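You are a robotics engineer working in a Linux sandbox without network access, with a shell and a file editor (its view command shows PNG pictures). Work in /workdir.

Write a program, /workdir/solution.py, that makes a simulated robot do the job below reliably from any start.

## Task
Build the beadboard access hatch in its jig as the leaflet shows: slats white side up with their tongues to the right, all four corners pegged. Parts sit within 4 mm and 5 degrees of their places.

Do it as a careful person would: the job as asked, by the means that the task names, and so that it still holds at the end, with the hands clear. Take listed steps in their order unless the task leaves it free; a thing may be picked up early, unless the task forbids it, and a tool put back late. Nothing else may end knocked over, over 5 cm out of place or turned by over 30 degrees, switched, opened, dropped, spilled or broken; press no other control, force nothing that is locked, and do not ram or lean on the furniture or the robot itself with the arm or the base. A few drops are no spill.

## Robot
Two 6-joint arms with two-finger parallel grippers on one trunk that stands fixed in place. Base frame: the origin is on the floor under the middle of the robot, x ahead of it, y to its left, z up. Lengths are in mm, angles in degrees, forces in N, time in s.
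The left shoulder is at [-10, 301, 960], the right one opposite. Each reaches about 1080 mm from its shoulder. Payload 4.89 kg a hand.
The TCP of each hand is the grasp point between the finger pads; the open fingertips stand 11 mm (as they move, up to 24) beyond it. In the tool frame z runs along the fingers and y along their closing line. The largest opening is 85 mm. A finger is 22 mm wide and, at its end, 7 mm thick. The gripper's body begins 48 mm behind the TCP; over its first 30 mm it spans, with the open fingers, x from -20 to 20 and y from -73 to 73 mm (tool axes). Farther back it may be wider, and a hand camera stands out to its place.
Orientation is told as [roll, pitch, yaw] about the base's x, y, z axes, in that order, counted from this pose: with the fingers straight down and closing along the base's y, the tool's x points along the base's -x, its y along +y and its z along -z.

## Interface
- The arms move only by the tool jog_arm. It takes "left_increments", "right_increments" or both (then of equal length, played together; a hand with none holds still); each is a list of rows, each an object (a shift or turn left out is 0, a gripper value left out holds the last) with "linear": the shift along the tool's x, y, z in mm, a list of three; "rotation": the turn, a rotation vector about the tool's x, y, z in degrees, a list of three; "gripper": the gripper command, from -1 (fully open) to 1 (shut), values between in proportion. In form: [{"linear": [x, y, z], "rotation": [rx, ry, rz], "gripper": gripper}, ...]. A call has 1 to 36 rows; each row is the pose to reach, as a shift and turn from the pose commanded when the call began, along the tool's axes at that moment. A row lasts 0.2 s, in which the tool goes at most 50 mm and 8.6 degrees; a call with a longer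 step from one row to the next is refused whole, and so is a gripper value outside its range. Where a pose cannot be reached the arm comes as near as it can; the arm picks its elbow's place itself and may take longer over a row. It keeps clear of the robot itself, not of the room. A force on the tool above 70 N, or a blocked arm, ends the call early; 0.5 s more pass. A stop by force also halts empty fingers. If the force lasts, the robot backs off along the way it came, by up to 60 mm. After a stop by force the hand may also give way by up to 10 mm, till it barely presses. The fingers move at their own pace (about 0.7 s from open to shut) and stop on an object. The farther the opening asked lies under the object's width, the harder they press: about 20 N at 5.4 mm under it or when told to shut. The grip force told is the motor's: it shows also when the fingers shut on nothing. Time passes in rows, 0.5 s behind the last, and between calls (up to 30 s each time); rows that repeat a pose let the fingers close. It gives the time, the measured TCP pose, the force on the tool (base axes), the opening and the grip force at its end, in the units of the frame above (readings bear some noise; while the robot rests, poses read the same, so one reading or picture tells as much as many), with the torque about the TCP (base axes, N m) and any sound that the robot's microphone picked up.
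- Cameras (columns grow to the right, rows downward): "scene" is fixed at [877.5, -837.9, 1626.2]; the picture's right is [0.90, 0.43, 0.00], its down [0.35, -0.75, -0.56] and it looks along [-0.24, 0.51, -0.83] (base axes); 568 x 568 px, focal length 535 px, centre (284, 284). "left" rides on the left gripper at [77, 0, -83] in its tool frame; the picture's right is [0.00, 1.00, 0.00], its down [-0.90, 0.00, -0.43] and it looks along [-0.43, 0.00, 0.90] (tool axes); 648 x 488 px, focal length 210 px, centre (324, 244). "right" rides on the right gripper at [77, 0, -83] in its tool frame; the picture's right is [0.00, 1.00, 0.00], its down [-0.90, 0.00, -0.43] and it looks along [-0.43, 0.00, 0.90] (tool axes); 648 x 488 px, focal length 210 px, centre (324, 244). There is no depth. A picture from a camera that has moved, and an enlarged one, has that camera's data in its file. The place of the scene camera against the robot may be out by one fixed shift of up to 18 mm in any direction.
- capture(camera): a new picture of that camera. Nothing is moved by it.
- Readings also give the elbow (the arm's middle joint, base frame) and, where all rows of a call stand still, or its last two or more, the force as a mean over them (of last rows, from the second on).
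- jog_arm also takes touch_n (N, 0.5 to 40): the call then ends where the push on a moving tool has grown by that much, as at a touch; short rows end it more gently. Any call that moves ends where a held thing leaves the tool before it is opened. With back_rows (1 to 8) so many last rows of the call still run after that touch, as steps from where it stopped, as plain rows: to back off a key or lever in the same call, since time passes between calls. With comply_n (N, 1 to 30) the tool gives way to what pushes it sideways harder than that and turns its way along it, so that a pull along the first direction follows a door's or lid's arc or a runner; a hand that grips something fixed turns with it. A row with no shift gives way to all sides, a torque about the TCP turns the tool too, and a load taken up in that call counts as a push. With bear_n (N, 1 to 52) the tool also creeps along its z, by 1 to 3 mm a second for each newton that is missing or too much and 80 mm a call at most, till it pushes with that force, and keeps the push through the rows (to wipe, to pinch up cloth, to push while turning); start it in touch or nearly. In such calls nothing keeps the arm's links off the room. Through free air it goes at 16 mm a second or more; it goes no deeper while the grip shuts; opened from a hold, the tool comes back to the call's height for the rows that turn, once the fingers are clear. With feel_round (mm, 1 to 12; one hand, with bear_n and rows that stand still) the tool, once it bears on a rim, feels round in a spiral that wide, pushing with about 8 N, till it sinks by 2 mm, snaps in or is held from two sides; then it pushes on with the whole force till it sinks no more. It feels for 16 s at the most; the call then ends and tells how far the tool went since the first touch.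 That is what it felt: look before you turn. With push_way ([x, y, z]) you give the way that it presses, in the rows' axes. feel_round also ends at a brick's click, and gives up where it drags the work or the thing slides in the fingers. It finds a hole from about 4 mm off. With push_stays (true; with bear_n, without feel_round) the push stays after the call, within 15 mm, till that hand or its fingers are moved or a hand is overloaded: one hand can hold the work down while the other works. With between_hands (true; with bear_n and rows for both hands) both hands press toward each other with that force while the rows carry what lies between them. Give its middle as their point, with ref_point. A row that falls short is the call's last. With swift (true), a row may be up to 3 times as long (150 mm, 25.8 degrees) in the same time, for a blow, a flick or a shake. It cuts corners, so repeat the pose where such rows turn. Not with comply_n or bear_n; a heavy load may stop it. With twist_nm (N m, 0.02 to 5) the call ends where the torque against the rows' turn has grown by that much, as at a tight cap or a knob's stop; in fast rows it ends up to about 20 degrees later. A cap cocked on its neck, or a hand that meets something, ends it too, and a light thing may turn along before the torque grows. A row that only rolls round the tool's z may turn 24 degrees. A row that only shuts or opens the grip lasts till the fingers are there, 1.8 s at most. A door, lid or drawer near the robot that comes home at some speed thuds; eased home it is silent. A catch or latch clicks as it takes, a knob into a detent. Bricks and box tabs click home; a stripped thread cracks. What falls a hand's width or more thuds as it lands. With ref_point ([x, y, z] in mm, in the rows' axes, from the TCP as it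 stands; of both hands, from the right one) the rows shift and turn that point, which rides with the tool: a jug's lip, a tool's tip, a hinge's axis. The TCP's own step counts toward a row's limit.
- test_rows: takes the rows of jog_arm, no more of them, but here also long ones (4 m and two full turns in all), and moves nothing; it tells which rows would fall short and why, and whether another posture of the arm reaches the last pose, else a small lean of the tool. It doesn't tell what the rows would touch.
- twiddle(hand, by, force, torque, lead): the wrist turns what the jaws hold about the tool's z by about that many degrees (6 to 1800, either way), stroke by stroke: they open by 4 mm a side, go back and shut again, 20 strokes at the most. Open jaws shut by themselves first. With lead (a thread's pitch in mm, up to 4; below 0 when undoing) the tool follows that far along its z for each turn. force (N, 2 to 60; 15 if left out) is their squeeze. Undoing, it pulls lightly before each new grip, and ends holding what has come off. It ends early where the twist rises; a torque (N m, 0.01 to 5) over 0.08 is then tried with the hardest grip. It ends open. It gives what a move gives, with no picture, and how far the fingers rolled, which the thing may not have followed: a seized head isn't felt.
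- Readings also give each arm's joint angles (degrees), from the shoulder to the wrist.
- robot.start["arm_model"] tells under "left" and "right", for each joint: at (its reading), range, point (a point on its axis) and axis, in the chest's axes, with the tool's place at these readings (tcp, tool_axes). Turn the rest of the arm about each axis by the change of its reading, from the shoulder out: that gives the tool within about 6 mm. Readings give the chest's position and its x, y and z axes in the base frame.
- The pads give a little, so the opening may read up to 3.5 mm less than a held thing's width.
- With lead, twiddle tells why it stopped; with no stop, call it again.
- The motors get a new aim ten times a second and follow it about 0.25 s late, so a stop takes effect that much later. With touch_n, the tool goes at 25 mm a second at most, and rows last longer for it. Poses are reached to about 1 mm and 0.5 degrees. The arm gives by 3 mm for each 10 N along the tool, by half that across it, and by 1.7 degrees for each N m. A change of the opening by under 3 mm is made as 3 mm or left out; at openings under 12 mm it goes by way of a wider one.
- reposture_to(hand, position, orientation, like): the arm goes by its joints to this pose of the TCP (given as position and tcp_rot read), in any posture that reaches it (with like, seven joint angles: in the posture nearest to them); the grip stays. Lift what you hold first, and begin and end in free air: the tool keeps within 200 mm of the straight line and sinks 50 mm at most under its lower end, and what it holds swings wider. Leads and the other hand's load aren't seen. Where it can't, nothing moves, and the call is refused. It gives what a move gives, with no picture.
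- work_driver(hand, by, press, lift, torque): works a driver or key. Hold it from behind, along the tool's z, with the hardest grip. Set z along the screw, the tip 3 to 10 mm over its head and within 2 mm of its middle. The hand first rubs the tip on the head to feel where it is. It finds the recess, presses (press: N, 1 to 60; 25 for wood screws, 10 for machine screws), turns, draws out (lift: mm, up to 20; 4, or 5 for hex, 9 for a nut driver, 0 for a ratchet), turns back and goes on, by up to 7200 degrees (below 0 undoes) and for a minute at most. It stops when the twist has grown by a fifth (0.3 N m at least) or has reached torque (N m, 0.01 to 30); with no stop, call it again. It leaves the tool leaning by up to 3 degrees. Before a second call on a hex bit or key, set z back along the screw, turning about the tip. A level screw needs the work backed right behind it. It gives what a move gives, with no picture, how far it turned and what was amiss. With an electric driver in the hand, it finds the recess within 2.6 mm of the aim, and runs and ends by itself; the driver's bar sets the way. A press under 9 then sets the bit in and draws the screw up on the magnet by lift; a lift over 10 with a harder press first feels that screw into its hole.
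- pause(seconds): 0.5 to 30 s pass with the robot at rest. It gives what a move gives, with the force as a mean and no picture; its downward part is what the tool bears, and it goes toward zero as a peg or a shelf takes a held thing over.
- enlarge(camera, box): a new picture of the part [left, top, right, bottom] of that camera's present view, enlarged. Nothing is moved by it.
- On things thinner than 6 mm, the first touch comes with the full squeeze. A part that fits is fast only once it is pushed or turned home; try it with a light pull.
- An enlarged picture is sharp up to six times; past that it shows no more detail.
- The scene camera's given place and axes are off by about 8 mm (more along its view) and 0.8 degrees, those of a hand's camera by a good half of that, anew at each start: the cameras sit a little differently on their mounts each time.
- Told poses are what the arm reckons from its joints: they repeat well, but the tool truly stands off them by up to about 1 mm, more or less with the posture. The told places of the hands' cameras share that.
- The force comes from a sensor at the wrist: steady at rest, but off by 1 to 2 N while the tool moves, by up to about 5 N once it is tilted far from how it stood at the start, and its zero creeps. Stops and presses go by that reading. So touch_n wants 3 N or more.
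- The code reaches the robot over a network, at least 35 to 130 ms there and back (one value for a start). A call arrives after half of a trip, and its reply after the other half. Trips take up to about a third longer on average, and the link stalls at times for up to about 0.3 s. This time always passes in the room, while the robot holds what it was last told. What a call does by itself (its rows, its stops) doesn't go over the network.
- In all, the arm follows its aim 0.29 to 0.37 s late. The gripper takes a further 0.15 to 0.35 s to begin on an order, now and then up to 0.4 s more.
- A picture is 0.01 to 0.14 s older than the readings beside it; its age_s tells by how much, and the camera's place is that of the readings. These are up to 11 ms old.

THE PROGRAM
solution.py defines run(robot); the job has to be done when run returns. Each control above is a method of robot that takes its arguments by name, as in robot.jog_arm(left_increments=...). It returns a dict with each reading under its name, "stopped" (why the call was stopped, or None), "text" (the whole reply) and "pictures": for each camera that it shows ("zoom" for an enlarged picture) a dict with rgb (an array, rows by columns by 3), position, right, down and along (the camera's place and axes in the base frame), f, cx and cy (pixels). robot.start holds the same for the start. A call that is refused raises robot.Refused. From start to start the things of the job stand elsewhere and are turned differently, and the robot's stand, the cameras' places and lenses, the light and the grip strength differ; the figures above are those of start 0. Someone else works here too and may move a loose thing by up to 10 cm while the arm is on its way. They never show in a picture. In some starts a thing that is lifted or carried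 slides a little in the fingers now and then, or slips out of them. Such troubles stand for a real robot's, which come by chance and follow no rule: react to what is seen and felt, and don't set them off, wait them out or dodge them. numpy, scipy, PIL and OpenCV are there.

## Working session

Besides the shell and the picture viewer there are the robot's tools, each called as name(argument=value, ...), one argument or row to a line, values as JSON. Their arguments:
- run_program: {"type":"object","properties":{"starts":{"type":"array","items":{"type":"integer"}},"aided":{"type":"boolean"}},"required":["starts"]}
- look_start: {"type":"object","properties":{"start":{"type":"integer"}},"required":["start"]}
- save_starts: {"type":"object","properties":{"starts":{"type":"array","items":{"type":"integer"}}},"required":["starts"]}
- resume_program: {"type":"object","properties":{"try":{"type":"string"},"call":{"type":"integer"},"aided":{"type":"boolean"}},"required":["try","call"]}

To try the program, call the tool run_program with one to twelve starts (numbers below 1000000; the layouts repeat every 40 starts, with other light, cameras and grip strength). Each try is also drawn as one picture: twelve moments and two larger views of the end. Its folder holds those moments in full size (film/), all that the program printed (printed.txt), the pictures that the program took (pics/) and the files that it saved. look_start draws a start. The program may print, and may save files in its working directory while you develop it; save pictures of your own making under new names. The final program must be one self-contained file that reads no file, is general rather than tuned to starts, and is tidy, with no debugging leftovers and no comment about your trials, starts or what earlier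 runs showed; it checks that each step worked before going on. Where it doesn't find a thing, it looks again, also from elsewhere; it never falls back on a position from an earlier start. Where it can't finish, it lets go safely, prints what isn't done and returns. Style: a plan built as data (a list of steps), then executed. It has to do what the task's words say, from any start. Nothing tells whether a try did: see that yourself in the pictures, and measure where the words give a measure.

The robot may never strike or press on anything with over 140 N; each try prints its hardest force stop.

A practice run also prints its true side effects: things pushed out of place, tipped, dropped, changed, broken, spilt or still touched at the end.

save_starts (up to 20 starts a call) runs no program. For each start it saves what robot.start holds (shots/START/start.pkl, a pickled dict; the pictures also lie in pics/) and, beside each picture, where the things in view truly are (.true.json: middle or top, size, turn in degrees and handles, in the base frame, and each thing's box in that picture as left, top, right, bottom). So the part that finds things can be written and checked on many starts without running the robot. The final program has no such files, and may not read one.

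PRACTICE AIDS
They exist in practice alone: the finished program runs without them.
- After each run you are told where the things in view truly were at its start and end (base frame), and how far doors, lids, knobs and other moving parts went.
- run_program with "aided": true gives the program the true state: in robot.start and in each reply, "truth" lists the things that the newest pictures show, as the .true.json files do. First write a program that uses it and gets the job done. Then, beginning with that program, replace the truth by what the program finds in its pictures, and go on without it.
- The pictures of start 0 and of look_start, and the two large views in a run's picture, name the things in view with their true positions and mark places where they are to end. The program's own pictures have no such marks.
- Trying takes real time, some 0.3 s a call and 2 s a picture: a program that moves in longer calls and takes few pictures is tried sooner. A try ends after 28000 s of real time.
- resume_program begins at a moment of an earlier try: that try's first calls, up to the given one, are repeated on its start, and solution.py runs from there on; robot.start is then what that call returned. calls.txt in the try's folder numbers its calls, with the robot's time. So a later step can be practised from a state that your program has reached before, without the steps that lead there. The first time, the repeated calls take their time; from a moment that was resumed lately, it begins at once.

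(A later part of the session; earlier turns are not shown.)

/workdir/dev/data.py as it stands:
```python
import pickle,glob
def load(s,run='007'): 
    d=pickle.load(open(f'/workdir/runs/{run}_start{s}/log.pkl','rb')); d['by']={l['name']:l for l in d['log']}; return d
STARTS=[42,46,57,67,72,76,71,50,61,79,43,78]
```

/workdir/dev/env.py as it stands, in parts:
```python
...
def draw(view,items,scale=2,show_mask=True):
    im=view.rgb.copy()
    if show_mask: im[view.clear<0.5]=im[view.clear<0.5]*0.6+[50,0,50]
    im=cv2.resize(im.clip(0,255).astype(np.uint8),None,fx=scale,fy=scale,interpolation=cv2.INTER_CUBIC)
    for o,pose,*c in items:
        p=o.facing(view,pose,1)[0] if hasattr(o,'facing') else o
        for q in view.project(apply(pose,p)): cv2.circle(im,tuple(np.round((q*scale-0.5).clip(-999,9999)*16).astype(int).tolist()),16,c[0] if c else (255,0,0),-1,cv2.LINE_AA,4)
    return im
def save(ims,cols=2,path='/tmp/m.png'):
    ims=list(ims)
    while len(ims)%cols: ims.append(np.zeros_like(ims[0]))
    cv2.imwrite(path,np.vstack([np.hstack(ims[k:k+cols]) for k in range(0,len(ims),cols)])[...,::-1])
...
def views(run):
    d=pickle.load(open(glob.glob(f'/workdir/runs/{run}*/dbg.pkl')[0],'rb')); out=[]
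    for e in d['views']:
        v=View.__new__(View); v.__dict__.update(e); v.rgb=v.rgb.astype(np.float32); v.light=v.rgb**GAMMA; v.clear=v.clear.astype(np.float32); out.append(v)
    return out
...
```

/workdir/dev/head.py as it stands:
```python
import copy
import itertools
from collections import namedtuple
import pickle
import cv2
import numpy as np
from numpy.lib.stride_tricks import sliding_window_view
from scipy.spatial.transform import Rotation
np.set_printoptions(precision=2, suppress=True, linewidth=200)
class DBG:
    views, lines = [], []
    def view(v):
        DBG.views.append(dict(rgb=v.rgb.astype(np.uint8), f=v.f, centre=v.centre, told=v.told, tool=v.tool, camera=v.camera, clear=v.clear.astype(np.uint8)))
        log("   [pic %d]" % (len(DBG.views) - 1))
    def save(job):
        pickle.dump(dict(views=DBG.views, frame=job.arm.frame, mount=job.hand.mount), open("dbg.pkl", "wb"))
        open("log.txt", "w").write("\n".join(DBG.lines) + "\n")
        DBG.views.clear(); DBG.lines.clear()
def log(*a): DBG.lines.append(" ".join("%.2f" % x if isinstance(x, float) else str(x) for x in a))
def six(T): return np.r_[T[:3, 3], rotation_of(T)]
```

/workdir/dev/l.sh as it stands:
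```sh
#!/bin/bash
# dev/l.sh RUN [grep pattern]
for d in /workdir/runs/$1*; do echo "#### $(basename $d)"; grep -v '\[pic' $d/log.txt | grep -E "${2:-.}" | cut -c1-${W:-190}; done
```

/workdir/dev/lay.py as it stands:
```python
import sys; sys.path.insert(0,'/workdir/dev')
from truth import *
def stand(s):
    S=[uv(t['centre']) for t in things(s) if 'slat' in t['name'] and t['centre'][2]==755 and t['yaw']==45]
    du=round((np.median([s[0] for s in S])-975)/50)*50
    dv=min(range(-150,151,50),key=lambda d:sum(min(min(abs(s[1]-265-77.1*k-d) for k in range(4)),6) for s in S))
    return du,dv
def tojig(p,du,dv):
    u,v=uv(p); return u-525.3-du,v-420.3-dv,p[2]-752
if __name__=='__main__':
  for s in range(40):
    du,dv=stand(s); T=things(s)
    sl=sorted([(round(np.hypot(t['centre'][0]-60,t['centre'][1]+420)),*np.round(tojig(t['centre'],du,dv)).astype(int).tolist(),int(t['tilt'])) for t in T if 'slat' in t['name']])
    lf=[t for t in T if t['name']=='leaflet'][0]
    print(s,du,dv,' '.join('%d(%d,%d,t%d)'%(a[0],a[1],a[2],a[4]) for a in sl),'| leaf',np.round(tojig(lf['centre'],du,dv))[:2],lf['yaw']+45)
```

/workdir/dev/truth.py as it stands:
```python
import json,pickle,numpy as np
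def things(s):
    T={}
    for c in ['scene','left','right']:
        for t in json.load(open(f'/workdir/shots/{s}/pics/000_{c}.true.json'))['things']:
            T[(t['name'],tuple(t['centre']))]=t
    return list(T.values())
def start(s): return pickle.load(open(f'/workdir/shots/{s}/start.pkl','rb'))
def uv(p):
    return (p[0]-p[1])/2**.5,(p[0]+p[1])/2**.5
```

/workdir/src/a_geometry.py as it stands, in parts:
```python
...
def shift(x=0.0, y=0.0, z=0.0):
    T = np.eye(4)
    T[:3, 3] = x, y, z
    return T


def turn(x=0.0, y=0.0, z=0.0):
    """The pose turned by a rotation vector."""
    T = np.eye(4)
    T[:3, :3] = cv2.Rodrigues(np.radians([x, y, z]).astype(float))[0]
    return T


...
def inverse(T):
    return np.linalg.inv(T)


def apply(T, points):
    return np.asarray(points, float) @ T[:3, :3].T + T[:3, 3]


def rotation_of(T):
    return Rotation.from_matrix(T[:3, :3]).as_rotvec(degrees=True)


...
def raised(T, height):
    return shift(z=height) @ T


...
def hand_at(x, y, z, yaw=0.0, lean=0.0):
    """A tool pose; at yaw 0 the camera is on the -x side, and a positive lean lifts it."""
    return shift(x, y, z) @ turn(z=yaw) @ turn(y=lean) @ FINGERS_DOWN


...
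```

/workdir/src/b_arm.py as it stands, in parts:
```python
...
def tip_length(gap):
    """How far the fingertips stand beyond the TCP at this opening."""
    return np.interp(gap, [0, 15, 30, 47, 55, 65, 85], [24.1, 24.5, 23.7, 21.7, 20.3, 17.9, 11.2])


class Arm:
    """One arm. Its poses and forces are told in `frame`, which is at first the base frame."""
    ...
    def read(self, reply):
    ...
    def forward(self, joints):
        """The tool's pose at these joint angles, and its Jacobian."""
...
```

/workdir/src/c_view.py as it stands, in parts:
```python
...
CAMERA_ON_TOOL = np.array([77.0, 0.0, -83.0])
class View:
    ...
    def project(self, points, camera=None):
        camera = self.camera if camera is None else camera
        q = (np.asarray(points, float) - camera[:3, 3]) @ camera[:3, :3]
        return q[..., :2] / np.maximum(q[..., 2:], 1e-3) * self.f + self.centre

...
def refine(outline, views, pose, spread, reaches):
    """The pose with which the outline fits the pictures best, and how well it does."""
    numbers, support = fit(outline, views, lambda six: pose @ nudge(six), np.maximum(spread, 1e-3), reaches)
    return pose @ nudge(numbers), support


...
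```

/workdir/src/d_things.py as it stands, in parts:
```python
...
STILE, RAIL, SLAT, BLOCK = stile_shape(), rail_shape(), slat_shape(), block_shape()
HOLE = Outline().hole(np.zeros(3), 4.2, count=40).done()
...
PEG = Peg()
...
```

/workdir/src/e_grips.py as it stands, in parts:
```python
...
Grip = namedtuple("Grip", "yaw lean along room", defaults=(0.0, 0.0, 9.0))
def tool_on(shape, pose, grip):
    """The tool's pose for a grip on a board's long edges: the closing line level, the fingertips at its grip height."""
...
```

```bash
cd /workdir && for s in 46 57 42 55 67; do echo "#### $s"; sed -n '/== slide in slat 3/,$p' runs/013_start$s/log.txt | tr '\n' '|' | sed 's/| *\[pic/ [/g' | tr '|' '\n' | grep -v -E "jig here|check|push|level|slid " | cut -c1-200 | head -32; done
```

```text
#### 46
== slide in slat 3 [ 33]
  seen -2.00 [('slat', 450.0, -0.0, -0.0, -180, 1), ('slat', 450.0, 76.0, -1.0, -180, 1)] [ 34]
  hover slat [-0.83 -1.1  -1.43  0.31  1.51 -0.05] 1.00 0.24234253 z -1.9 slope 1.1 1.90 (0, 20, 0, 9)
  grip 47.10 27.10 [0.63 0.32 0.38] [ 0.23  0.69 -0.02  0.02  0.1   0.22]
  put down [450.35 -86.35  -1.68] -0.21 [ 35]
  hover slat [ 0.05  0.83 -0.06  0.42  0.55 -0.04] 1.00 0.24418968 z -1.7 slope 0.7 3.90 (0, 0, 0, 9)
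  grip 47.10 27.00 [0.19 0.04 0.2 ] [-0.04 -0.19 -0.51  0.1   0.1  -0.07] [ 36]
  in hand [-0.04 -0.36 -0.1   0.13  0.16 -0.17] 1.00 gap 47.10 [ 37]
  in hand [-0.24 -0.03 -0.21  0.21  0.05 -0.07] 1.00 gap 47.10
  lowered [-0.05 -0.39  0.15] 0.20 [ 0.   -0.14  0.7 ] [-0.03  0.01  0.05]
== seat slat 3 [ 38]
== slide in slat 4 [ 40]
  seen -2.00 [('slat', 449.0, 76.0, -1.0, -180, 2)] [ 41]
  seen -2.00 [('slat', 450.0, 75.0, -1.0, -179, 1)] [ 42]
  seen -2.00 [('slat', 449.0, 77.0, -0.0, -180, 1)] [ 43]
  seen -2.00 []
  TROUBLE the slat is out of reach [120.53 -39.94 259.97] 85.20 [ 44]
  seen -2.00 [('slat', 449.0, 75.0, -0.0, -180, 2)] [ 45]
  seen -2.00 [('slat', 450.0, 75.0, -1.0, -179, 1)] [ 46]
  seen -2.00 [('slat', 449.0, 76.0, -0.0, -180, 1)] [ 47]
  seen -2.00 []
  seen 8.00 []
  seen 24.00 []
  TROUBLE the slat is out of reach [119.96 -39.8  259.97] 85.20 [ 48]
  seen -2.00 [('slat', 450.0, 76.0, -0.0, -180, 3)] [ 49]
  seen -2.00 [('slat', 450.0, 75.0, -1.0, -179, 1)] [ 50]
  seen -2.00 [('slat', 449.0, 76.0, -1.0, -180, 1)] [ 51]
  seen -2.00 []
  seen 8.00 []
  seen 24.00 []
  TROUBLE the slat is out of reach [120.53 -40.08 259.67] 85.20 [ 52]
  seen -2.00 [('slat', 450.0, 76.0, -0.0, -180, 2)] [ 53]
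#### 57
== slide in slat 3 [ 35]
  seen -2.00 [('slat', 450.0, 76.0, -1.0, -180, 1), ('slat', 449.0, -0.0, -0.0, -180, 1)] [ 36]
  hover slat [-0.55 -0.5  -2.57  0.14  2.07 -0.08] 1.00 0.31584823 z -2.6 slope 1.1 1.40 (0, 25, 0, 9)
  grip 47.40 23.80 [-2.54 -1.98  0.92] [ 0.52 -0.39 -0.34 -0.09  0.   -0.01]
  put down [450.64 -77.03  -2.3 ] -0.19 [ 37]
  hover slat [ 0.19 -0.68  0.43  0.4   0.29  0.05] 0.99 0.3157441 z -1.9 slope 0.5 3.90 (0, 0, 0, 9)
  grip 47.40 23.20 [-0.66 -0.61  0.25] [-0.33 -0.79  0.01 -0.1   0.1  -0.07] [ 38]
  in hand [-0.3  -0.39 -0.7   0.16  0.12 -0.1 ] 0.91 gap 47.40 [ 39]
  in hand [ 0.01 -0.61  0.23 -0.    0.12 -0.04] 1.00 gap 47.40
  lowered [-0.36  0.31 -0.35] 0.12 [-0.77 -1.21  1.1 ] [ 0.23 -0.14  0.01]
== seat slat 3 [ 40]
== slide in slat 4 [ 42]
  seen -2.00 [('slat', 450.0, 76.0, -0.0, -180, 3)] [ 43]
  seen -2.00 [] [ 44]
  seen -2.00 [('slat', 449.0, 77.0, -1.0, -180, 1)] [ 45]
  seen -2.00 [('slat', -165.0, -85.0, -3.0, 179, 1)] [ 46]
  hover slat [ 1.24 -0.53  1.37 -0.41 -0.59 -0.19] 0.82 0.038134873 z -1.7 slope 1.3 3.90 (0, 0, 0, 9)
  TROUBLE the slat is not where it was seen [-165.11  -84.97   71.81] 59.20 [ 47]
  seen -2.00 [('slat', 449.0, 76.0, -0.0, -180, 2)] [ 48]
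  seen -2.00 []
  seen 8.00 [('slat', 446.0, 65.0, 9.0, -177, 7)] [ 49]
  seen -2.00 [('slat', 449.0, 77.0, -1.0, -180, 1)] [ 50]
  seen -2.00 [('slat', -152.0, -86.0, -3.0, 180, 0)] [ 51]
  hover slat [ 0.32 -0.3   1.82 -0.26 -0.13 -0.36] 0.58 0.05273533 z -1.5 slope 0.2 3.90 (0, 0, 0, 9)
  TROUBLE the slat is not where it was seen [-151.67  -85.91   71.51] 59.20 [ 52]
  seen -2.00 [('slat', 450.0, 77.0, -1.0, -180, 1)] [ 53]
  seen -2.00 []
  seen 8.00 [('slat', 446.0, 66.0, 8.0, -177, 7)] [ 54]
  seen -2.00 [('slat', 449.0, 77.0, -1.0, 180, 1)] [ 55]
  seen -2.00 [('slat', -166.0, -86.0, -3.0, 179, 1)] [ 56]
  hover slat [ 1.66 -0.6   1.5  -0.34 -0.19  0.12] 0.75 0.038636148 z -1.5 slope 1.2 3.90 (0, 0, 0, 9)
  TROUBLE the slat is not where it was seen [-166.31  -85.9    72.11] 59.20 [ 57]
#### 42
== slide in slat 3 [ 32]
  seen -2.00 [('slat', 449.0, -2.0, -1.0, -180, 2), ('slat', 450.0, 121.0, -3.0, 180, 8)] [ 33]
  hover slat [-0.98 -0.28 -0.35  1.58  1.81 -0.06] 1.00 0.23486876 z -0.9 slope 0.9 3.40 (0, 5, 0, 9)
  grip 47.20 39.90 [-0.26 -0.23  0.49] [ 0.35  0.04  0.06 -0.11  0.1   0.08]
  put down [450.39 -79.01  -0.99] 0.20 [ 34]
  hover slat [ 0.01  0.83 -0.02  0.64  0.51  0.1 ] 1.00 0.24019009 z -1.0 slope 0.8 3.90 (0, 0, 0, 9)
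  grip 47.20 39.60 [0.03 0.25 0.37] [-0.14  0.53 -0.09  0.1  -0.1   0.19] [ 35]
  in hand [-0.18  1.04 -0.61 -0.11 -0.02 -0.39] 0.83 gap 47.20 [ 36]
  in hand [-0.17 -0.16 -0.05  0.01 -0.08 -0.05] 1.00 gap 47.20
  lowered [ 0.57 -0.2   0.32] 0.21 [-0.49  0.35  0.3 ] [-0.   -0.06  0.03]
== seat slat 3 [ 37]
== slide in slat 4 [ 39]
  seen -2.00 [('slat', 450.0, 121.0, -4.0, 180, 8)] [ 40]
  seen -2.00 [('slat', 450.0, 118.0, -2.0, 180, 7)] [ 41]
  seen -2.00 [('slat', 450.0, 123.0, -5.0, 180, 8)] [ 42]
  seen -2.00 []
  TROUBLE the slat is out of reach [119.9  -40.49 260.28] 84.60 [ 43]
  seen -2.00 [('slat', 450.0, 121.0, -4.0, 179, 9)] [ 44]
  seen -2.00 []
  seen 8.00 []
  seen 24.00 [] [ 45]
  seen -2.00 []
  seen 8.00 []
  seen 24.00 [] [ 46]
  seen -2.00 []
  seen 8.00 []
  seen 24.00 []
  TROUBLE the slat is out of reach [120.04 -39.78 260.38] 84.60 [ 47]
  seen -2.00 [('slat', 449.0, 121.0, -3.0, 180, 8)] [ 48]
  seen -2.00 []
  seen 8.00 []
  seen 24.00 [] [ 49]
#### 55
== slide in slat 3 [ 33]
  seen -2.00 [('slat', 393.0, 110.0, -1.0, 180, 3), ('slat', 449.0, -3.0, -1.0, -178, 1)] [ 34]
  hover slat [-0.87  0.1  -1.35  0.15  1.53  0.08] 1.00 0.46469933 z -2.5 slope 0.9 1.90 (0, 20, 0, 9)
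  grip 47.20 31.60 [-0.6  -0.52  0.34] [ 0.1   0.41 -0.43 -0.09 -0.1  -0.02]
  put down [450.03 -78.77  -1.38] -1.27 [ 35]
  hover slat [-0.25  1.34 -0.34  0.69  0.62 -0.09] 1.00 0.3959316 z -1.7 slope 0.9 3.90 (0, 0, 0, 9)
  grip 47.20 31.70 [-0.15 -0.08  0.95] [-0.03  0.42 -0.27  0.2   0.2  -0.08] [ 36]
  in hand [ 0.02  0.71 -0.69 -0.03  0.19  0.34] 0.93 gap 47.20 [ 37]
  in hand [-0.07 -0.01  0.03  0.11  0.14  0.01] 0.95 gap 47.20
  lowered [-0.18 -0.14 -0.09] -0.19 [0.   0.14 0.  ] [-0.   -0.03  0.  ]
== seat slat 3 [ 38]
== slide in slat 4 [ 40]
  seen -2.00 [('slat', 394.0, 110.0, -1.0, 179, 3)] [ 41]
  seen -2.00 [] [ 42]
  seen -2.00 [('slat', 393.0, 111.0, -0.0, 179, 3), ('slat', 566.0, -237.0, -3.0, -2, 8)] [ 43]
  hover slat [  2.83   0.56  -1.12   2.5    0.4  178.22] 0.07 0.25610226 z -3.7 slope 7.9 3.90 (0, 0, 0, 9)
  TROUBLE the slat is not where it was seen [ 567.19 -236.85   69.45] 59.20 [ 44]
  seen -2.00 [('slat', 393.0, 109.0, 1.0, -179, 5)] [ 45]
  seen -2.00 [('slat', 393.0, 108.0, -0.0, -178, 3)] [ 46]
  seen -2.00 [('slat', 393.0, 111.0, -0.0, 179, 3)] [ 47]
  seen -2.00 []
  seen 8.00 []
  seen 24.00 [('slat', 146.0, 10.0, 25.0, 90, 1)] [ 48]
  hover slat [ -1.08   4.26   6.91   1.63  -2.71 179.86] 0.61 0.11260748 z 32.2 slope 2.2 3.90 (0, 0, 0, 9)
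  TROUBLE the slat is not where it was seen [146.3   10.55  99.55] 59.20 [ 49]
  seen -2.00 [('slat', 393.0, 109.0, -1.0, 177, 2)] [ 50]
  seen -2.00 []
  seen 8.00 []
  seen 24.00 [('slat', 392.0, 82.0, 25.0, -179, 3)] [ 51]
  hover slat [   4.39   -0.1    -3.38   -0.3     2.06 -179.98] 0.16 0.5102705 z 21.2 slope 3.1 0.40 (0, 35, 0, 9)
  TROUBLE the slat is not where it was seen [378.65  81.53  99.55] 59.20 [ 52]
  seen -2.00 [('slat', 393.0, 107.0, -0.0, 180, 2)] [ 53]
#### 67
== slide in slat 3 [ 38]
  seen -2.00 [('slat', 449.0, -1.0, -0.0, -180, 1), ('slat', 449.0, 75.0, -0.0, -180, 2)] [ 39]
  hover slat [-1.84  0.52 -1.42 -0.06  1.71 -0.06] 0.99 0.30848348 z -1.8 slope 1.2 1.40 (0, 25, 0, 9)
  grip 47.20 35.80 [-1.39  0.48  1.42] [-0.21 -0.27  0.13 -0.08  0.1   0.17]
  put down [ 450.58 -155.51   -2.11] 0.25 [ 40]
  hover slat [-0.24 -0.42  0.34  0.26  0.49  0.04] 1.00 0.3385011 z -1.8 slope 0.6 3.90 (0, 0, 0, 9)
  grip 47.20 36.10 [-0.5   0.5   0.58] [ 0.13  0.02 -0.27 -0.1  -0.1   0.01] [ 41]
  in hand [-0.12  0.19 -0.35  0.21  0.24  0.08] 0.93 gap 47.20 [ 42]
  in hand [ 0.05 -0.39 -0.08  0.06 -0.09 -0.09] 1.00 gap 47.20
  lowered [ 0.18 -0.04  0.11] 0.05 [-0.78 -0.07  1.4 ] [ 0.03 -0.03  0.04]
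== seat slat 3 [ 43]
== slide in slat 4 [ 45]
  seen -2.00 [('slat', 450.0, 75.0, -1.0, -180, 1)] [ 46]
  seen -2.00 [('slat', 449.0, 71.0, 1.0, -179, 8)] [ 47]
  seen -2.00 [('slat', 450.0, 75.0, -1.0, -180, 1)] [ 48]
  seen -2.00 [('slat', -143.0, -91.0, -4.0, 180, 1)] [ 49]
  hover slat [-6.07 -1.49  2.49 -0.17  0.44  0.14] 0.82 0.053592622 z -1.7 slope 0.9 3.90 (0, 0, 0, 9)
  grip 44.80 32.00 [-0.92  0.85  0.55] [-0.69 -0.45 -0.19 -0.2  -0.1  -0.05] [ 50]
  in hand [ 0.3  -0.53  1.75  0.03  0.12  0.28] 0.75 gap 44.80 [ 51]
  in hand [ 0.11 -0.2   0.31  0.02 -0.27 -0.07] 0.75 gap 44.80
  lowered [ 0.68 -0.35 20.37] 0.20 [-0.64 -0.63  1.8 ] [ 0.02 -0.08  0.01] [ 52]
  in hand [ 0.27  0.05 -0.14 -0.11 -6.18  0.08] 0.76 gap 44.80
  caught [ 0.63 -0.08 20.23] pitch 6.71
  lowered [-0.41  0.51 20.35] -0.31 [ 0.28 -0.28  1.5 ] [0.09 0.06 0.02] [ 53]
  in hand [ 0.59  0.03  0.02 -0.17 -5.96 -0.05] 0.76 gap 44.80
  caught [-0.44  1.1  20.37] pitch 6.27
  lowered [-0.23 -0.67 19.37] -0.08 [0.5  1.48 1.1 ] [-0.18  0.    0.08] [ 54]
  in hand [ 0.44  0.18  0.17 -0.14 -6.1  -0.  ] 1.00 gap 44.80
  caught [-0.41 -0.23 19.54] pitch 6.17
  lowered [-2.64  0.12 24.17] 0.36 [ 0.57  2.54 -0.2 ] [-0.06  0.01  0.03] [ 55]
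  in hand [-0.08 -0.26  0.15 -0.11 -0.28 -0.04] 1.00 gap 44.80
  caught [-2.39  0.03 24.32] pitch 3.25
```

```bash
cd /workdir/dev && python3 lay.py | cut -c1-150; cat > /tmp/r.py <<'EOF'
import sys; sys.path.insert(0,'/workdir/dev')
from env import *
import truth
class R: start=truth.start(0)
arm=Arm(R,'right')
print(arm.model)
EOF
python3 /tmp/r.py
```

```text
0 50 -50 831(449,-155,t0) 876(449,-78,t0) 927(450,-1,t0) 980(449,76,t0) | leaf [ 66. 297.] -7.0
1 0 0 821(450,-155,t0) 871(449,-78,t0) 926(450,-1,t0) 1009(448,109,t0) | leaf [ -8. 256.] 4.0
2 0 0 724(352,-190,t5) 871(449,-78,t0) 926(450,-1,t0) 1024(451,127,t19) | leaf [ 33. 244.] 0.0
3 0 50 797(381,-165,t6) 907(450,-78,t0) 963(450,-1,t0) 1023(450,76,t0) | leaf [  5. 288.] -8.0
4 50 -50 831(449,-155,t0) 876(449,-78,t0) 927(450,-1,t0) 980(449,76,t0) | leaf [ -2. 294.] 7.0
5 0 0 764(383,-164,t6) 871(449,-78,t0) 926(450,-1,t0) 990(451,83,t0) | leaf [-13. 290.] -6.0
6 0 50 853(449,-155,t0) 900(449,-87,t0) 963(449,-1,t0) 1023(450,76,t0) | leaf [ 22. 285.] -3.0
7 50 0 798(391,-181,t7) 909(450,-78,t0) 961(449,-1,t0) 1017(450,76,t0) | leaf [-28. 268.] -8.0
8 0 0 821(450,-155,t0) 871(449,-78,t0) 926(450,-1,t0) 983(449,76,t0) | leaf [ 49. 268.] 0.0
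9 0 0 821(450,-155,t0) 871(449,-78,t0) 926(450,-1,t0) 983(449,76,t0) | leaf [ 42. 292.] 7.0
10 -50 100 852(450,-155,t0) 910(450,-78,t0) 970(450,-1,t0) 1033(450,76,t0) | leaf [  8. 247.] -2.0
11 0 0 770(393,-167,t8) 871(449,-78,t0) 926(450,-1,t0) 983(449,76,t0) | leaf [ -1. 292.] 6.0
12 50 0 860(449,-155,t0) 909(450,-78,t0) 961(449,-1,t0) 1017(450,76,t0) | leaf [  2. 292.] 5.0
13 0 50 853(450,-156,t0) 907(450,-78,t0) 963(450,-1,t0) 1004(393,95,t8) | leaf [  9. 264.] 1.0
14 50 0 754(345,-193,t5) 909(450,-78,t0) 961(449,-1,t0) 1017(450,76,t0) | leaf [ 44. 259.] 6.0
15 0 50 853(449,-155,t0) 907(450,-78,t0) 962(449,-2,t0) 1018(392,113,t7) | leaf [ 70. 265.] -6.0
16 50 -50 831(449,-155,t0) 882(449,-70,t0) 927(450,-1,t0) 933(391,66,t7) | leaf [-25. 287.] -2.0
{'at': [-24.43, -10.14, 0.0, 112.09, 101.86, 89.69, -24.54], 'range': [[-170.0, 170.0], [-95.0, 112.0], [0.0, 0.0], [2.0, 164.0], [-66.0, 273.0], [-170.0, 170.0], [-175.0, 175.0]], 'point': [[60.0, -420.0, 0.0], [117.1, -294.4, 0.0], [117.1, -294.4, 0.0], [-5.2, -382.7, 418.4], [343.9, -541.3, 337.2], [396.5, -425.7, 337.2], [487.6, -466.5, 237.1]], 'axis': [[0.0, 0.0, 1.0], [0.4136, 0.9104, 0.0], [0.0, 0.0, 0.0], [0.4136, 0.9104, 0.0], [-0.4136, -0.9104, 0.0], [-0.9104, 0.4136, 0.0015], [0.0009, 0.0056, -1.0]], 'slides': [False, False, False, False, False, False, False], 'tcp': [487.7, -465.7, 95.0], 'tool_axes': [[-1.0, -0.0019, -0.0009], [-0.0019, 1.0, 0.0055], [0.0009, 0.0056, -1.0]]}Traceback (most recent call last):
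  File "/workdir/dev/lay.py", line 14, in <module>
    lf=[t for t in T if t['name']=='leaflet'][0]
       ~~~~~~~~~~~~~~~~~~~~~~~~~~~~~~~~~~~~~~^^^
IndexError: list index out of range
```

```bash
cd /workdir/dev && cat > /tmp/r.py <<'EOF'
import sys; sys.path.insert(0,'/workdir/dev')
from env import *
import truth
from lay import *
class R: start=truth.start(0)
arm=Arm(R,'right')
far=[]
for s in range(40):
    du,dv=stand(s)
    for t in things(s):
        if 'slat' in t['name']:
            d=np.hypot(t['centre'][0]-60,t['centre'][1]+420)
            if d>1000: far.append((round(d),s,du,dv,np.round(tojig(t['centre'],du,dv)).tolist(),t['tilt'],t['yaw'],t['centre']))
for f in sorted(far): print(f[:-1])
def ik(target):
    joints=np.array(arm.model['at'],float)
    for _ in range(60):
        T,J=arm.forward(joints)
        miss=np.r_[target[:3,3]-T[:3,3],rotation_of(target@inverse(T))]
        if np.abs(miss).max()<0.3: return joints
        step=np.linalg.solve(J.T@J+0.002*np.eye(7),J.T@miss)
        joints+=step*min(1,25/np.abs(step).max()); joints[3]=max(joints[3],3.)
    return None
for c in [(1076,-232),(1111,-338),(1077,-303)]:
  print(c)
  for along in (0,30,55):
    row=[]
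    for lean in (20,30,40,45,50,55,60):
        pose=shift(*c,750)@turn(z=135)
        j=[ik(raised(tool_on(SLAT,pose,Grip(0,lean,along)),z)) for z in (0,55)]
        row.append('/'.join('--' if a is None else '%d'%a[3] for a in j)+('' if j[0] is None else '(%d)'%j[0][5]))
    print('  along',along,row)
EOF
python3 /tmp/r.py
```

```text
(1001, 39, -50, 100, [387.0, 79.0, 2.0], 7, 52.0)
(1004, 13, 0, 50, [393.0, 95.0, 2.0], 8, 37.0)
(1009, 1, 0, 0, [448.0, 109.0, 3.0], 0, 46.0)
(1017, 7, 50, 0, [450.0, 76.0, 3.0], 0, 45.0)
(1017, 12, 50, 0, [450.0, 76.0, 3.0], 0, 45.0)
(1017, 14, 50, 0, [450.0, 76.0, 3.0], 0, 45.0)
(1018, 15, 0, 50, [392.0, 113.0, 2.0], 7, 42.0)
(1020, 22, 0, 50, [389.0, 117.0, 2.0], 7, 36.0)
(1023, 3, 0, 50, [450.0, 76.0, 3.0], 0, 45.0)
(1023, 6, 0, 50, [450.0, 76.0, 3.0], 0, 45.0)
(1023, 18, 0, 50, [450.0, 76.0, 3.0], 0, 45.0)
(1023, 23, 0, 50, [450.0, 76.0, 3.0], 0, 45.0)
(1023, 29, 0, 50, [450.0, 76.0, 3.0], 0, 45.0)
(1023, 37, 0, 50, [450.0, 76.0, 3.0], 0, 45.0)
(1024, 2, 0, 0, [451.0, 127.0, -1.0], 19, 44.0)
(1028, 36, -50, 100, [392.0, 108.0, 2.0], 7, 49.0)
(1033, 10, -50, 100, [450.0, 76.0, 3.0], 0, 45.0)
(1033, 17, -50, 100, [450.0, 76.0, 3.0], 0, 45.0)
(1033, 25, -50, 100, [450.0, 76.0, 3.0], 0, 45.0)
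(1033, 27, -50, 100, [450.0, 76.0, 3.0], 0, 45.0)
(1076, -232)
  along 0 ['--/--', '--/--', '--/--', '--/--', '--/--', '--/--', '--/--']
  along 30 ['--/--', '--/--', '--/--', '--/--', '--/--', '--/--', '--/--']
  along 55 ['--/--', '--/--', '--/--', '--/--', '--/4', '--/4', '--/--']
(1111, -338)
  along 0 ['--/--', '--/--', '--/--', '--/--', '--/--', '--/--', '--/--']
  along 30 ['--/--', '--/--', '--/--', '--/--', '--/--', '--/--', '--/--']
  along 55 ['--/--', '--/--', '--/--', '--/--', '--/--', '--/--', '--/--']
(1077, -303)
  along 0 ['--/--', '--/--', '--/--', '--/--', '--/--', '--/--', '--/--']
  along 30 ['--/--', '--/--', '8/10(120)', '13/16(124)', '14/18(128)', '13/18(132)', '5/16(135)']
  along 55 ['--/--', '8/5(113)', '21/22(121)', '23/25(125)', '24/27(129)', '23/27(133)', '20/25(136)']
```

```bash
cd /workdir/dev && python3 -c "
from env import *
A=views('013_start42');B=views('013_start55');C=views('013_start57')
save([draw(v,[],1,False) for v in (A[40],A[42],B[40],B[42],C[42],C[43])],2)"
```

```text
(no output)
```

View /tmp/m.png

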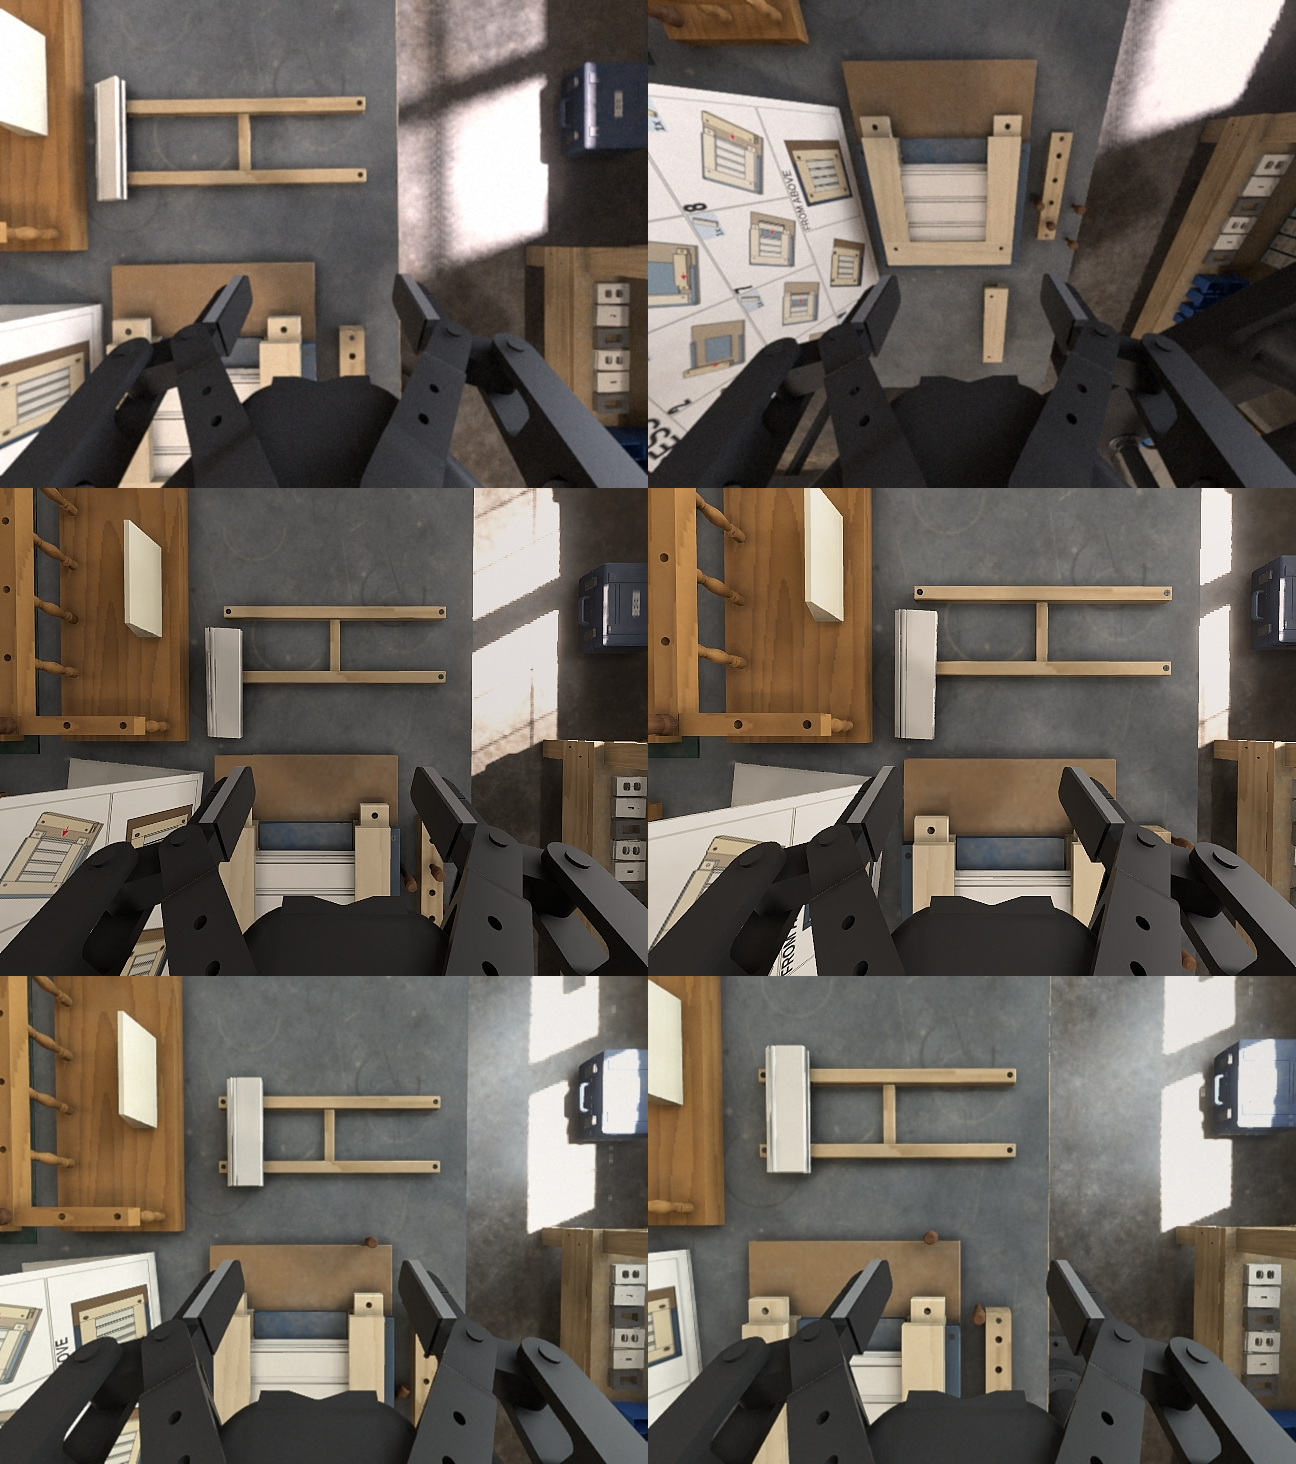

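```bash
cd /workdir/dev && python3 - <<'EOF'
s=open('/tmp/r.py').read()
s=s[:s.index('for f in sorted(far)')]+s[s.index('def ik'):s.index('for c in [(1076')]
s+='''
for c in [(1076,-232),(1077,-303),(1110,-270)]:
  print(c)
  for skew in (0,-15,-30):
    row=[]
    for lean in (25,30,35,40,45,50):
        tool=shift(*c,760)@turn(z=-45)@hand_at(0,0,0,-90+skew,lean)@shift(11,0,-tip_length(40))
        j=[ik(raised(tool,z)) for z in (0,35)]
        row.append('/'.join('--' if a is None else '%d'%a[3] for a in j)+('' if j[0] is None else '(%d,%d,%d)'%tuple(j[0][4:])))
    print('  skew',skew,row)
print(apply(tool,[[-11,0,tip_length(40)],[11,0,tip_length(40)]]), apply(tool,CAMERA_ON_TOOL))
'''
exec(s)
EOF
```

```text
(1076, -232)
  skew 0 ['--/--', '--/--', '--/--', '17/18(130,61,138)', '24/25(139,57,140)', '27/29(147,53,142)']
  skew -15 ['--/--', '--/--', '20/20(133,72,153)', '28/29(143,70,154)', '33/34(152,67,155)', '36/38(161,65,157)']
  skew -30 ['--/--', '10/10(125,83,168)', '24/24(139,82,168)', '31/32(149,80,169)', '36/37(158,79,169)', '39/41(167,78,170)']
(1077, -303)
  skew 0 ['--/--', '--/--', '9/9(119,62,133)', '20/21(129,58,134)', '26/27(138,54,135)', '29/31(145,51,137)']
  skew -15 ['--/--', '12/12(122,73,148)', '25/25(134,70,149)', '31/32(144,67,150)', '36/37(152,64,151)', '39/40(160,62,153)']
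  skew -30 ['--/--', '20/19(130,81,164)', '29/30(141,79,164)', '36/36(151,77,165)', '40/41(159,76,166)', '43/44(168,75,167)']
(1110, -270)
  skew 0 ['--/--', '--/--', '--/--', '--/--', '--/--', '--/--']
  skew -15 ['--/--', '--/--', '--/--', '--/--', '12/15(140,66,153)', '19/22(150,63,155)']
  skew -30 ['--/--', '--/--', '--/--', '10/12(137,79,167)', '20/22(149,78,167)', '26/28(159,76,168)']
[[1110.   -270.    760.  ]
 [1123.66 -266.34  776.85]] [1086.56 -276.28  895.24]
```

```bash
cd /workdir && sed -n '/== slide in near rail/,/== seat near/p' runs/013_start57/log.txt | grep -v '\[pic' | cut -c1-200; sed -n '/== slide in right/,$p' runs/013_start72/log.txt | grep -v '\[pic' | cut -c1-200; dev/l.sh 013 'caught|TROUBLE the slat does' | head -20
```

```text
== slide in near rail
  seen -12.00 [('rail', -187.0, -21.0, -12.0, 179, 0), ('stile', -204.0, -86.0, -11.0, 179, 2), ('rail', -176.0, 97.0, -12.0, -167, 0)]
  hover rail [ 0.39 -0.6  -0.35 -0.23  0.23 -0.07] 0.98 0.84845763 z -12.0 slope 0.1 3.90 (180, 0, 0, 9)
  grip 44.80 23.70 [-0.25 -0.4   0.46] [-0.21 -0.44  0.27 -0.3   0.   -0.08]
  in hand [-0.08  0.47 -0.4  -0.04 -0.07  0.02] 0.90 gap 44.80
  TROUBLE the hand was stopped on its way: stopped in row 4 (right hand): the held thing left the tool; the commanded pose is now the measured one [-67.55 -43.58  76.51] 33.30
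  seen -12.00 [('rail', -170.0, -20.0, -12.0, -176, 1), ('stile', -203.0, -84.0, -11.0, 179, 0), ('rail', -176.0, 98.0, -12.0, -168, 1)]
  hover rail [ 0.85  0.84 -0.38  0.5  -0.62  0.04] 0.98 0.83808017 z -11.9 slope 0.2 3.90 (180, 0, 0, 9)
  grip 44.80 23.90 [-0.27 -0.68  0.22] [-0.03 -0.04  0.07 -0.1  -0.1   0.09]
  in hand [-0.08 -0.07 -0.29 -0.08 -0.08 -0.07] 0.90 gap 44.80
  in hand [-0.91  0.19 -5.98 -0.04 -0.25 -0.27] 0.83 gap 44.80
  jig here [ 0.23 -0.02 -0.02 -0.   -0.   -0.03] 1.00
  lowered [-0.03  0.2  -0.31] 0.08 [-0.42 -0.85  1.1 ] [ 0.07 -0.07 -0.03]
  slid [ 0. -6.  0.] True [156.11 -87.53  -0.11] 179.98 [-0.07 -0.5   0.  ] [ 0.06 -0.04 -0.01]
  slid [-42   0   0] True [126.42 -87.37   0.59] 179.98 [ 0.42  0.28 -1.3 ] [ 0.06 -0.21  0.01]
== seat near rail
== slide in right stile
  seen -12.00 [('stile', -158.0, -100.0, -11.0, 179, 2)]
  hover stile [ 0.24 -0.33 -0.89 -1.37 -0.02  0.  ] 1.00 0.8739728 z -12.0 slope 0.2 3.90 (180, 0, 0, 9)
  grip 44.90 37.10 [-0.31  0.02 -0.36] [-0.23 -0.34  0.13 -0.1   0.   -0.05]
  in hand [ 0.09  0.35  0.04 -0.    0.12 -0.05] 1.00 gap 44.90
  in hand [ 0.23  0.18  0.1   0.06 -0.05  0.05] 0.94 gap 44.90
  jig here [ 0.04 -0.16  0.   -0.   -0.   -0.08] 0.53
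  lowered [-0.26  0.67  0.19] 0.01 [-0.   -0.57 -0.3 ] [0.1  0.01 0.01]
  in hand [-0.17 -0.18 -0.03  0.14  0.05  0.12] 1.00 gap 44.90
  lined [257.28  -0.34  -0.03] -89.87
  slid [-42.   0.   0.] True [227.29  -0.28  -0.02] -90.07 [ 1.41  0.14 -0.5 ] [-0.02 -0.01  0.06]
== seat right stile
  check [-0.29 -0.39 -0.  ] -0.03 0.85 0.7546068
== peg the far left corner
  block [ 124.14 -174.46  -12.      0.      0.    179.96]
  pegs [[14.0, -204.0, 8.0], [65.0, -172.0, 8.0], [209.0, -157.0, 8.0], [59.0, -138.0, 8.0]]
  peg read [ 209.15 -158.76   12.81] axis [-0.31 -0.37  0.87] overlap 0.80
  grip plan 2.92 27 [ 202.31 -167.04   31.41   33.75   15.9  -125.96]
  grip 14.90 36.90 [-0.15  0.78  1.65] [ 0.36 -0.58 -1.01  0.1  -0.1   0.18]
  peg in hand [-0.01  0.19 -0.5   0.48 -0.77 -0.  ] 0.96 14.90 [0.96 0.68 0.73 0.89 0.48 0.77]
  hole [-0.17 -0.46 -0.  ] 1.00 90
  at [0.19 0.34 2.28] [-0.  0.  1.]
  sunk [  0.12   0.27 -18.62] 19.00 [-0.49  0.21  0.  ] False
  pressed 10.00 -0.93 [-0.42 -0.14  0.6 ] True
== peg the far right corner
  pegs [[14.0, -204.0, 8.0], [65.0, -172.0, 8.0], [59.0, -137.0, 8.0]]
  peg read [  70.58 -173.27   19.29] axis [ 0.01 -0.15  0.99] overlap 0.78
  grip plan 5.93 27 [  70.58 -173.27   34.79    0.      0.     90.  ]
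  grip 14.90 36.80 [-0.08  0.28  0.07] [-0.09 -0.03  0.03 -0.1   0.   -0.06]
  peg in hand [-0.03  0.02 -1.29  0.12  0.5   0.  ] 1.00 14.90 [1.   0.68 0.81 1.   0.57 0.83]
  hole [ 0.27 -0.01 -0.  ] 1.00 90
  at [ 0.52 -0.73  2.71] [-0.    0.01  1.  ]
  sunk [ 0.52 -0.94 -8.29] 16.63 [0.   0.28 0.  ] True
  pressed 10.00 14.77 [-0.78 -0.49  1.  ] True
  push [261.85  67.69  36.07] [ 1.91  0.91 -1.1 ] True
  push [217.31 119.43  36.07] [-0.56  1.84  0.1 ] True
  pressed 20.00 -1.23 [-0.64 -0.78  2.5 ] True
== peg the near left corner
  pegs [[15.0, -204.0, 8.0], [59.0, -138.0, 8.0]]
  peg read [  63.34 -139.61   14.62] axis [-0.   -0.04  1.  ] overlap 0.82
  grip plan 2.34 27 [  63.34 -139.61   36.12    0.      0.     90.  ]
  grip 14.90 37.00 [ 0.08 -0.01 -0.24] [-0.04 -0.13  0.36 -0.1  -0.1  -0.36]
  peg in hand [-0.03  0.04 -1.34  0.1   0.2   0.  ] 1.00 14.90 [1.   0.68 0.81 1.   0.52 0.81]
  hole [-0.73 -0.82 -0.  ] 1.00 90
  at [-0.24 -0.89  2.79] [0.   0.01 1.  ]
  sunk [ -0.23  -0.19 -19.41] 19.00 [ 0.14  0.42 -0.3 ] False
  pressed 10.00 -1.13 [-0.49  0.07  0.6 ] True
== peg the near right corner
  pegs [[15.0, -204.0, 8.0]]
  peg read [  18.4  -204.03   14.78] axis [0.03 0.01 1.  ] overlap 0.75
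  grip plan 3.89 27 [  18.4  -204.03   30.28    0.      0.     90.  ]
  grip 14.90 37.00 [ 0.06  0.41 -0.05] [-0.52  0.1   0.01 -0.1  -0.    0.34]
  peg in hand [-0.    0.04 -0.58  0.21 -0.48  0.  ] 1.00 14.90 [1.   0.68 0.57 1.   0.52 0.57]
  hole [ 0.15 -1.26 -0.  ] 1.00 90
  at [0.45 0.05 3.8 ] [-0.01 -0.    1.  ]
  sunk [ 0.24  0.26 -1.7 ] 15.92 [-0.21 -0.07 -0.2 ] True
  peg in hand [-1.33  0.1  -0.02  0.28 -0.96  0.  ] 1.00 14.90 [1.   0.68 0.74]
  hole [ 0.11  0.09 -0.  ] 1.00 90
  at [ 0.66 -0.09  3.72] [-0.  0.  1.]
  sunk [ 0.38 -0.3   0.42] 14.01 [-0.36 -0.35  0.3 ] True
  peg in hand [0.48 0.03 0.   0.16 0.34 0.  ] 1.00 14.90 [1.   0.68 0.68]
  hole [ 0.25 -0.04 -0.  ] 1.00 90
  at [ 1.52 -0.43  3.19] [-0. -0.  1.]
  sunk [ 1.31 -0.5   1.29] 14.53 [-0.56  0.29 -0.2 ] True
  peg in hand [ 0.96 -0.07  0.01  0.01  0.94  0.  ] 1.00 14.90 [1.   0.74 0.61]
  hole [ 0.27  0.05 -0.  ] 1.00 90
  at [-1.91 -0.26  2.9 ] [ 0. -0.  1.]
  sunk [ -1.55  -0.19 -16.3 ] 16.03 [-0.57  0.   -0.4 ] False
  pressed 10.00 -1.23 [0.14 0.28 0.7 ] True
#### 013_start42
#### 013_start46
  caught [0.2  1.43 5.35] pitch 2.61
#### 013_start55
  caught [-0.51 -1.04  5.24] pitch -2.61
#### 013_start57
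#### 013_start67
  caught [ 0.63 -0.08 20.23] pitch 6.71
  caught [-0.44  1.1  20.37] pitch 6.27
  caught [-0.41 -0.23 19.54] pitch 6.17
  caught [-2.39  0.03 24.32] pitch 3.25
  caught [-3.95 -3.02 28.59] pitch 0.27
  caught [ 0.88  0.44 28.14] pitch -0.48
  TROUBLE the slat does not go down into the jig [237.9   -0.02  54.61] 45.10
  caught [ 0.75  0.93 20.86] pitch 6.69
  caught [ 1.52  0.93 20.16] pitch 6.27
  caught [ 1.09  0.35 19.38] pitch 6.11
  caught [-2.14  0.25 25.64] pitch 3.47
  caught [-2.7  -2.17 28.46] pitch -0.21
#### 013_start72
```

```bash
cd /workdir/dev && sed -n '/== peg the far right/,$p' ../runs/013_start72/log.txt | grep -o 'pic [0-9]*' | tr '\n' ' '; python3 -c "
from env import *
V=views('013_start72')
ims=[]
for k in (-12,-8,-4,-3,-2,-1):
    v=V[k]; hole=np.r_[v.tool[:2,3],24]
    p,s=refine(HOLE,[v],shift(*hole),(2,2,0,0,0,0),(3,3,2,1.2))
    held=inverse(v.tool)@shift(*v.tool[:2,3],24+13+26)
    q,s2=refine(PEG,[v],v.tool@held,(0.6,0.7,4,1.5,8,0),(5,4,3,2,1.2))
    print(p[:3,3],s,apply(q,[0,0,-26]),s2)
    im=draw(v,[(HOLE,p),(PEG,q,(0,255,0))],2,False); c=v.project(hole+[0,0,8])*2
    ims.append(im[int(c[1])-260:int(c[1])+260,int(c[0])-210:int(c[0])+210])
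save(ims,3)"
```

```text
pic 56 pic 57 pic 58 pic 59 pic 60 pic 61 pic 62 pic 63 pic 64 pic 65 pic 66 pic 67 pic 68 pic 69 pic 70 [218.02  91.1   24.  ] 0.825 [218.23  90.74  35.57] 1.0
[ 31.21 -91.84  24.  ] 0.85 [ 31.53 -91.51  35.32] 1.0
[217.82 -93.13  24.  ] 1.0 [217.79 -91.5   36.5 ] 1.0
[217.92 -93.04  24.  ] 0.825 [218.08 -92.56  34.37] 1.0
[218.17 -93.08  24.  ] 1.0 [218.35 -90.63  34.67] 1.0
[218.45 -93.04  24.  ] 1.0 [218.85 -91.64  35.63] 1.0
```

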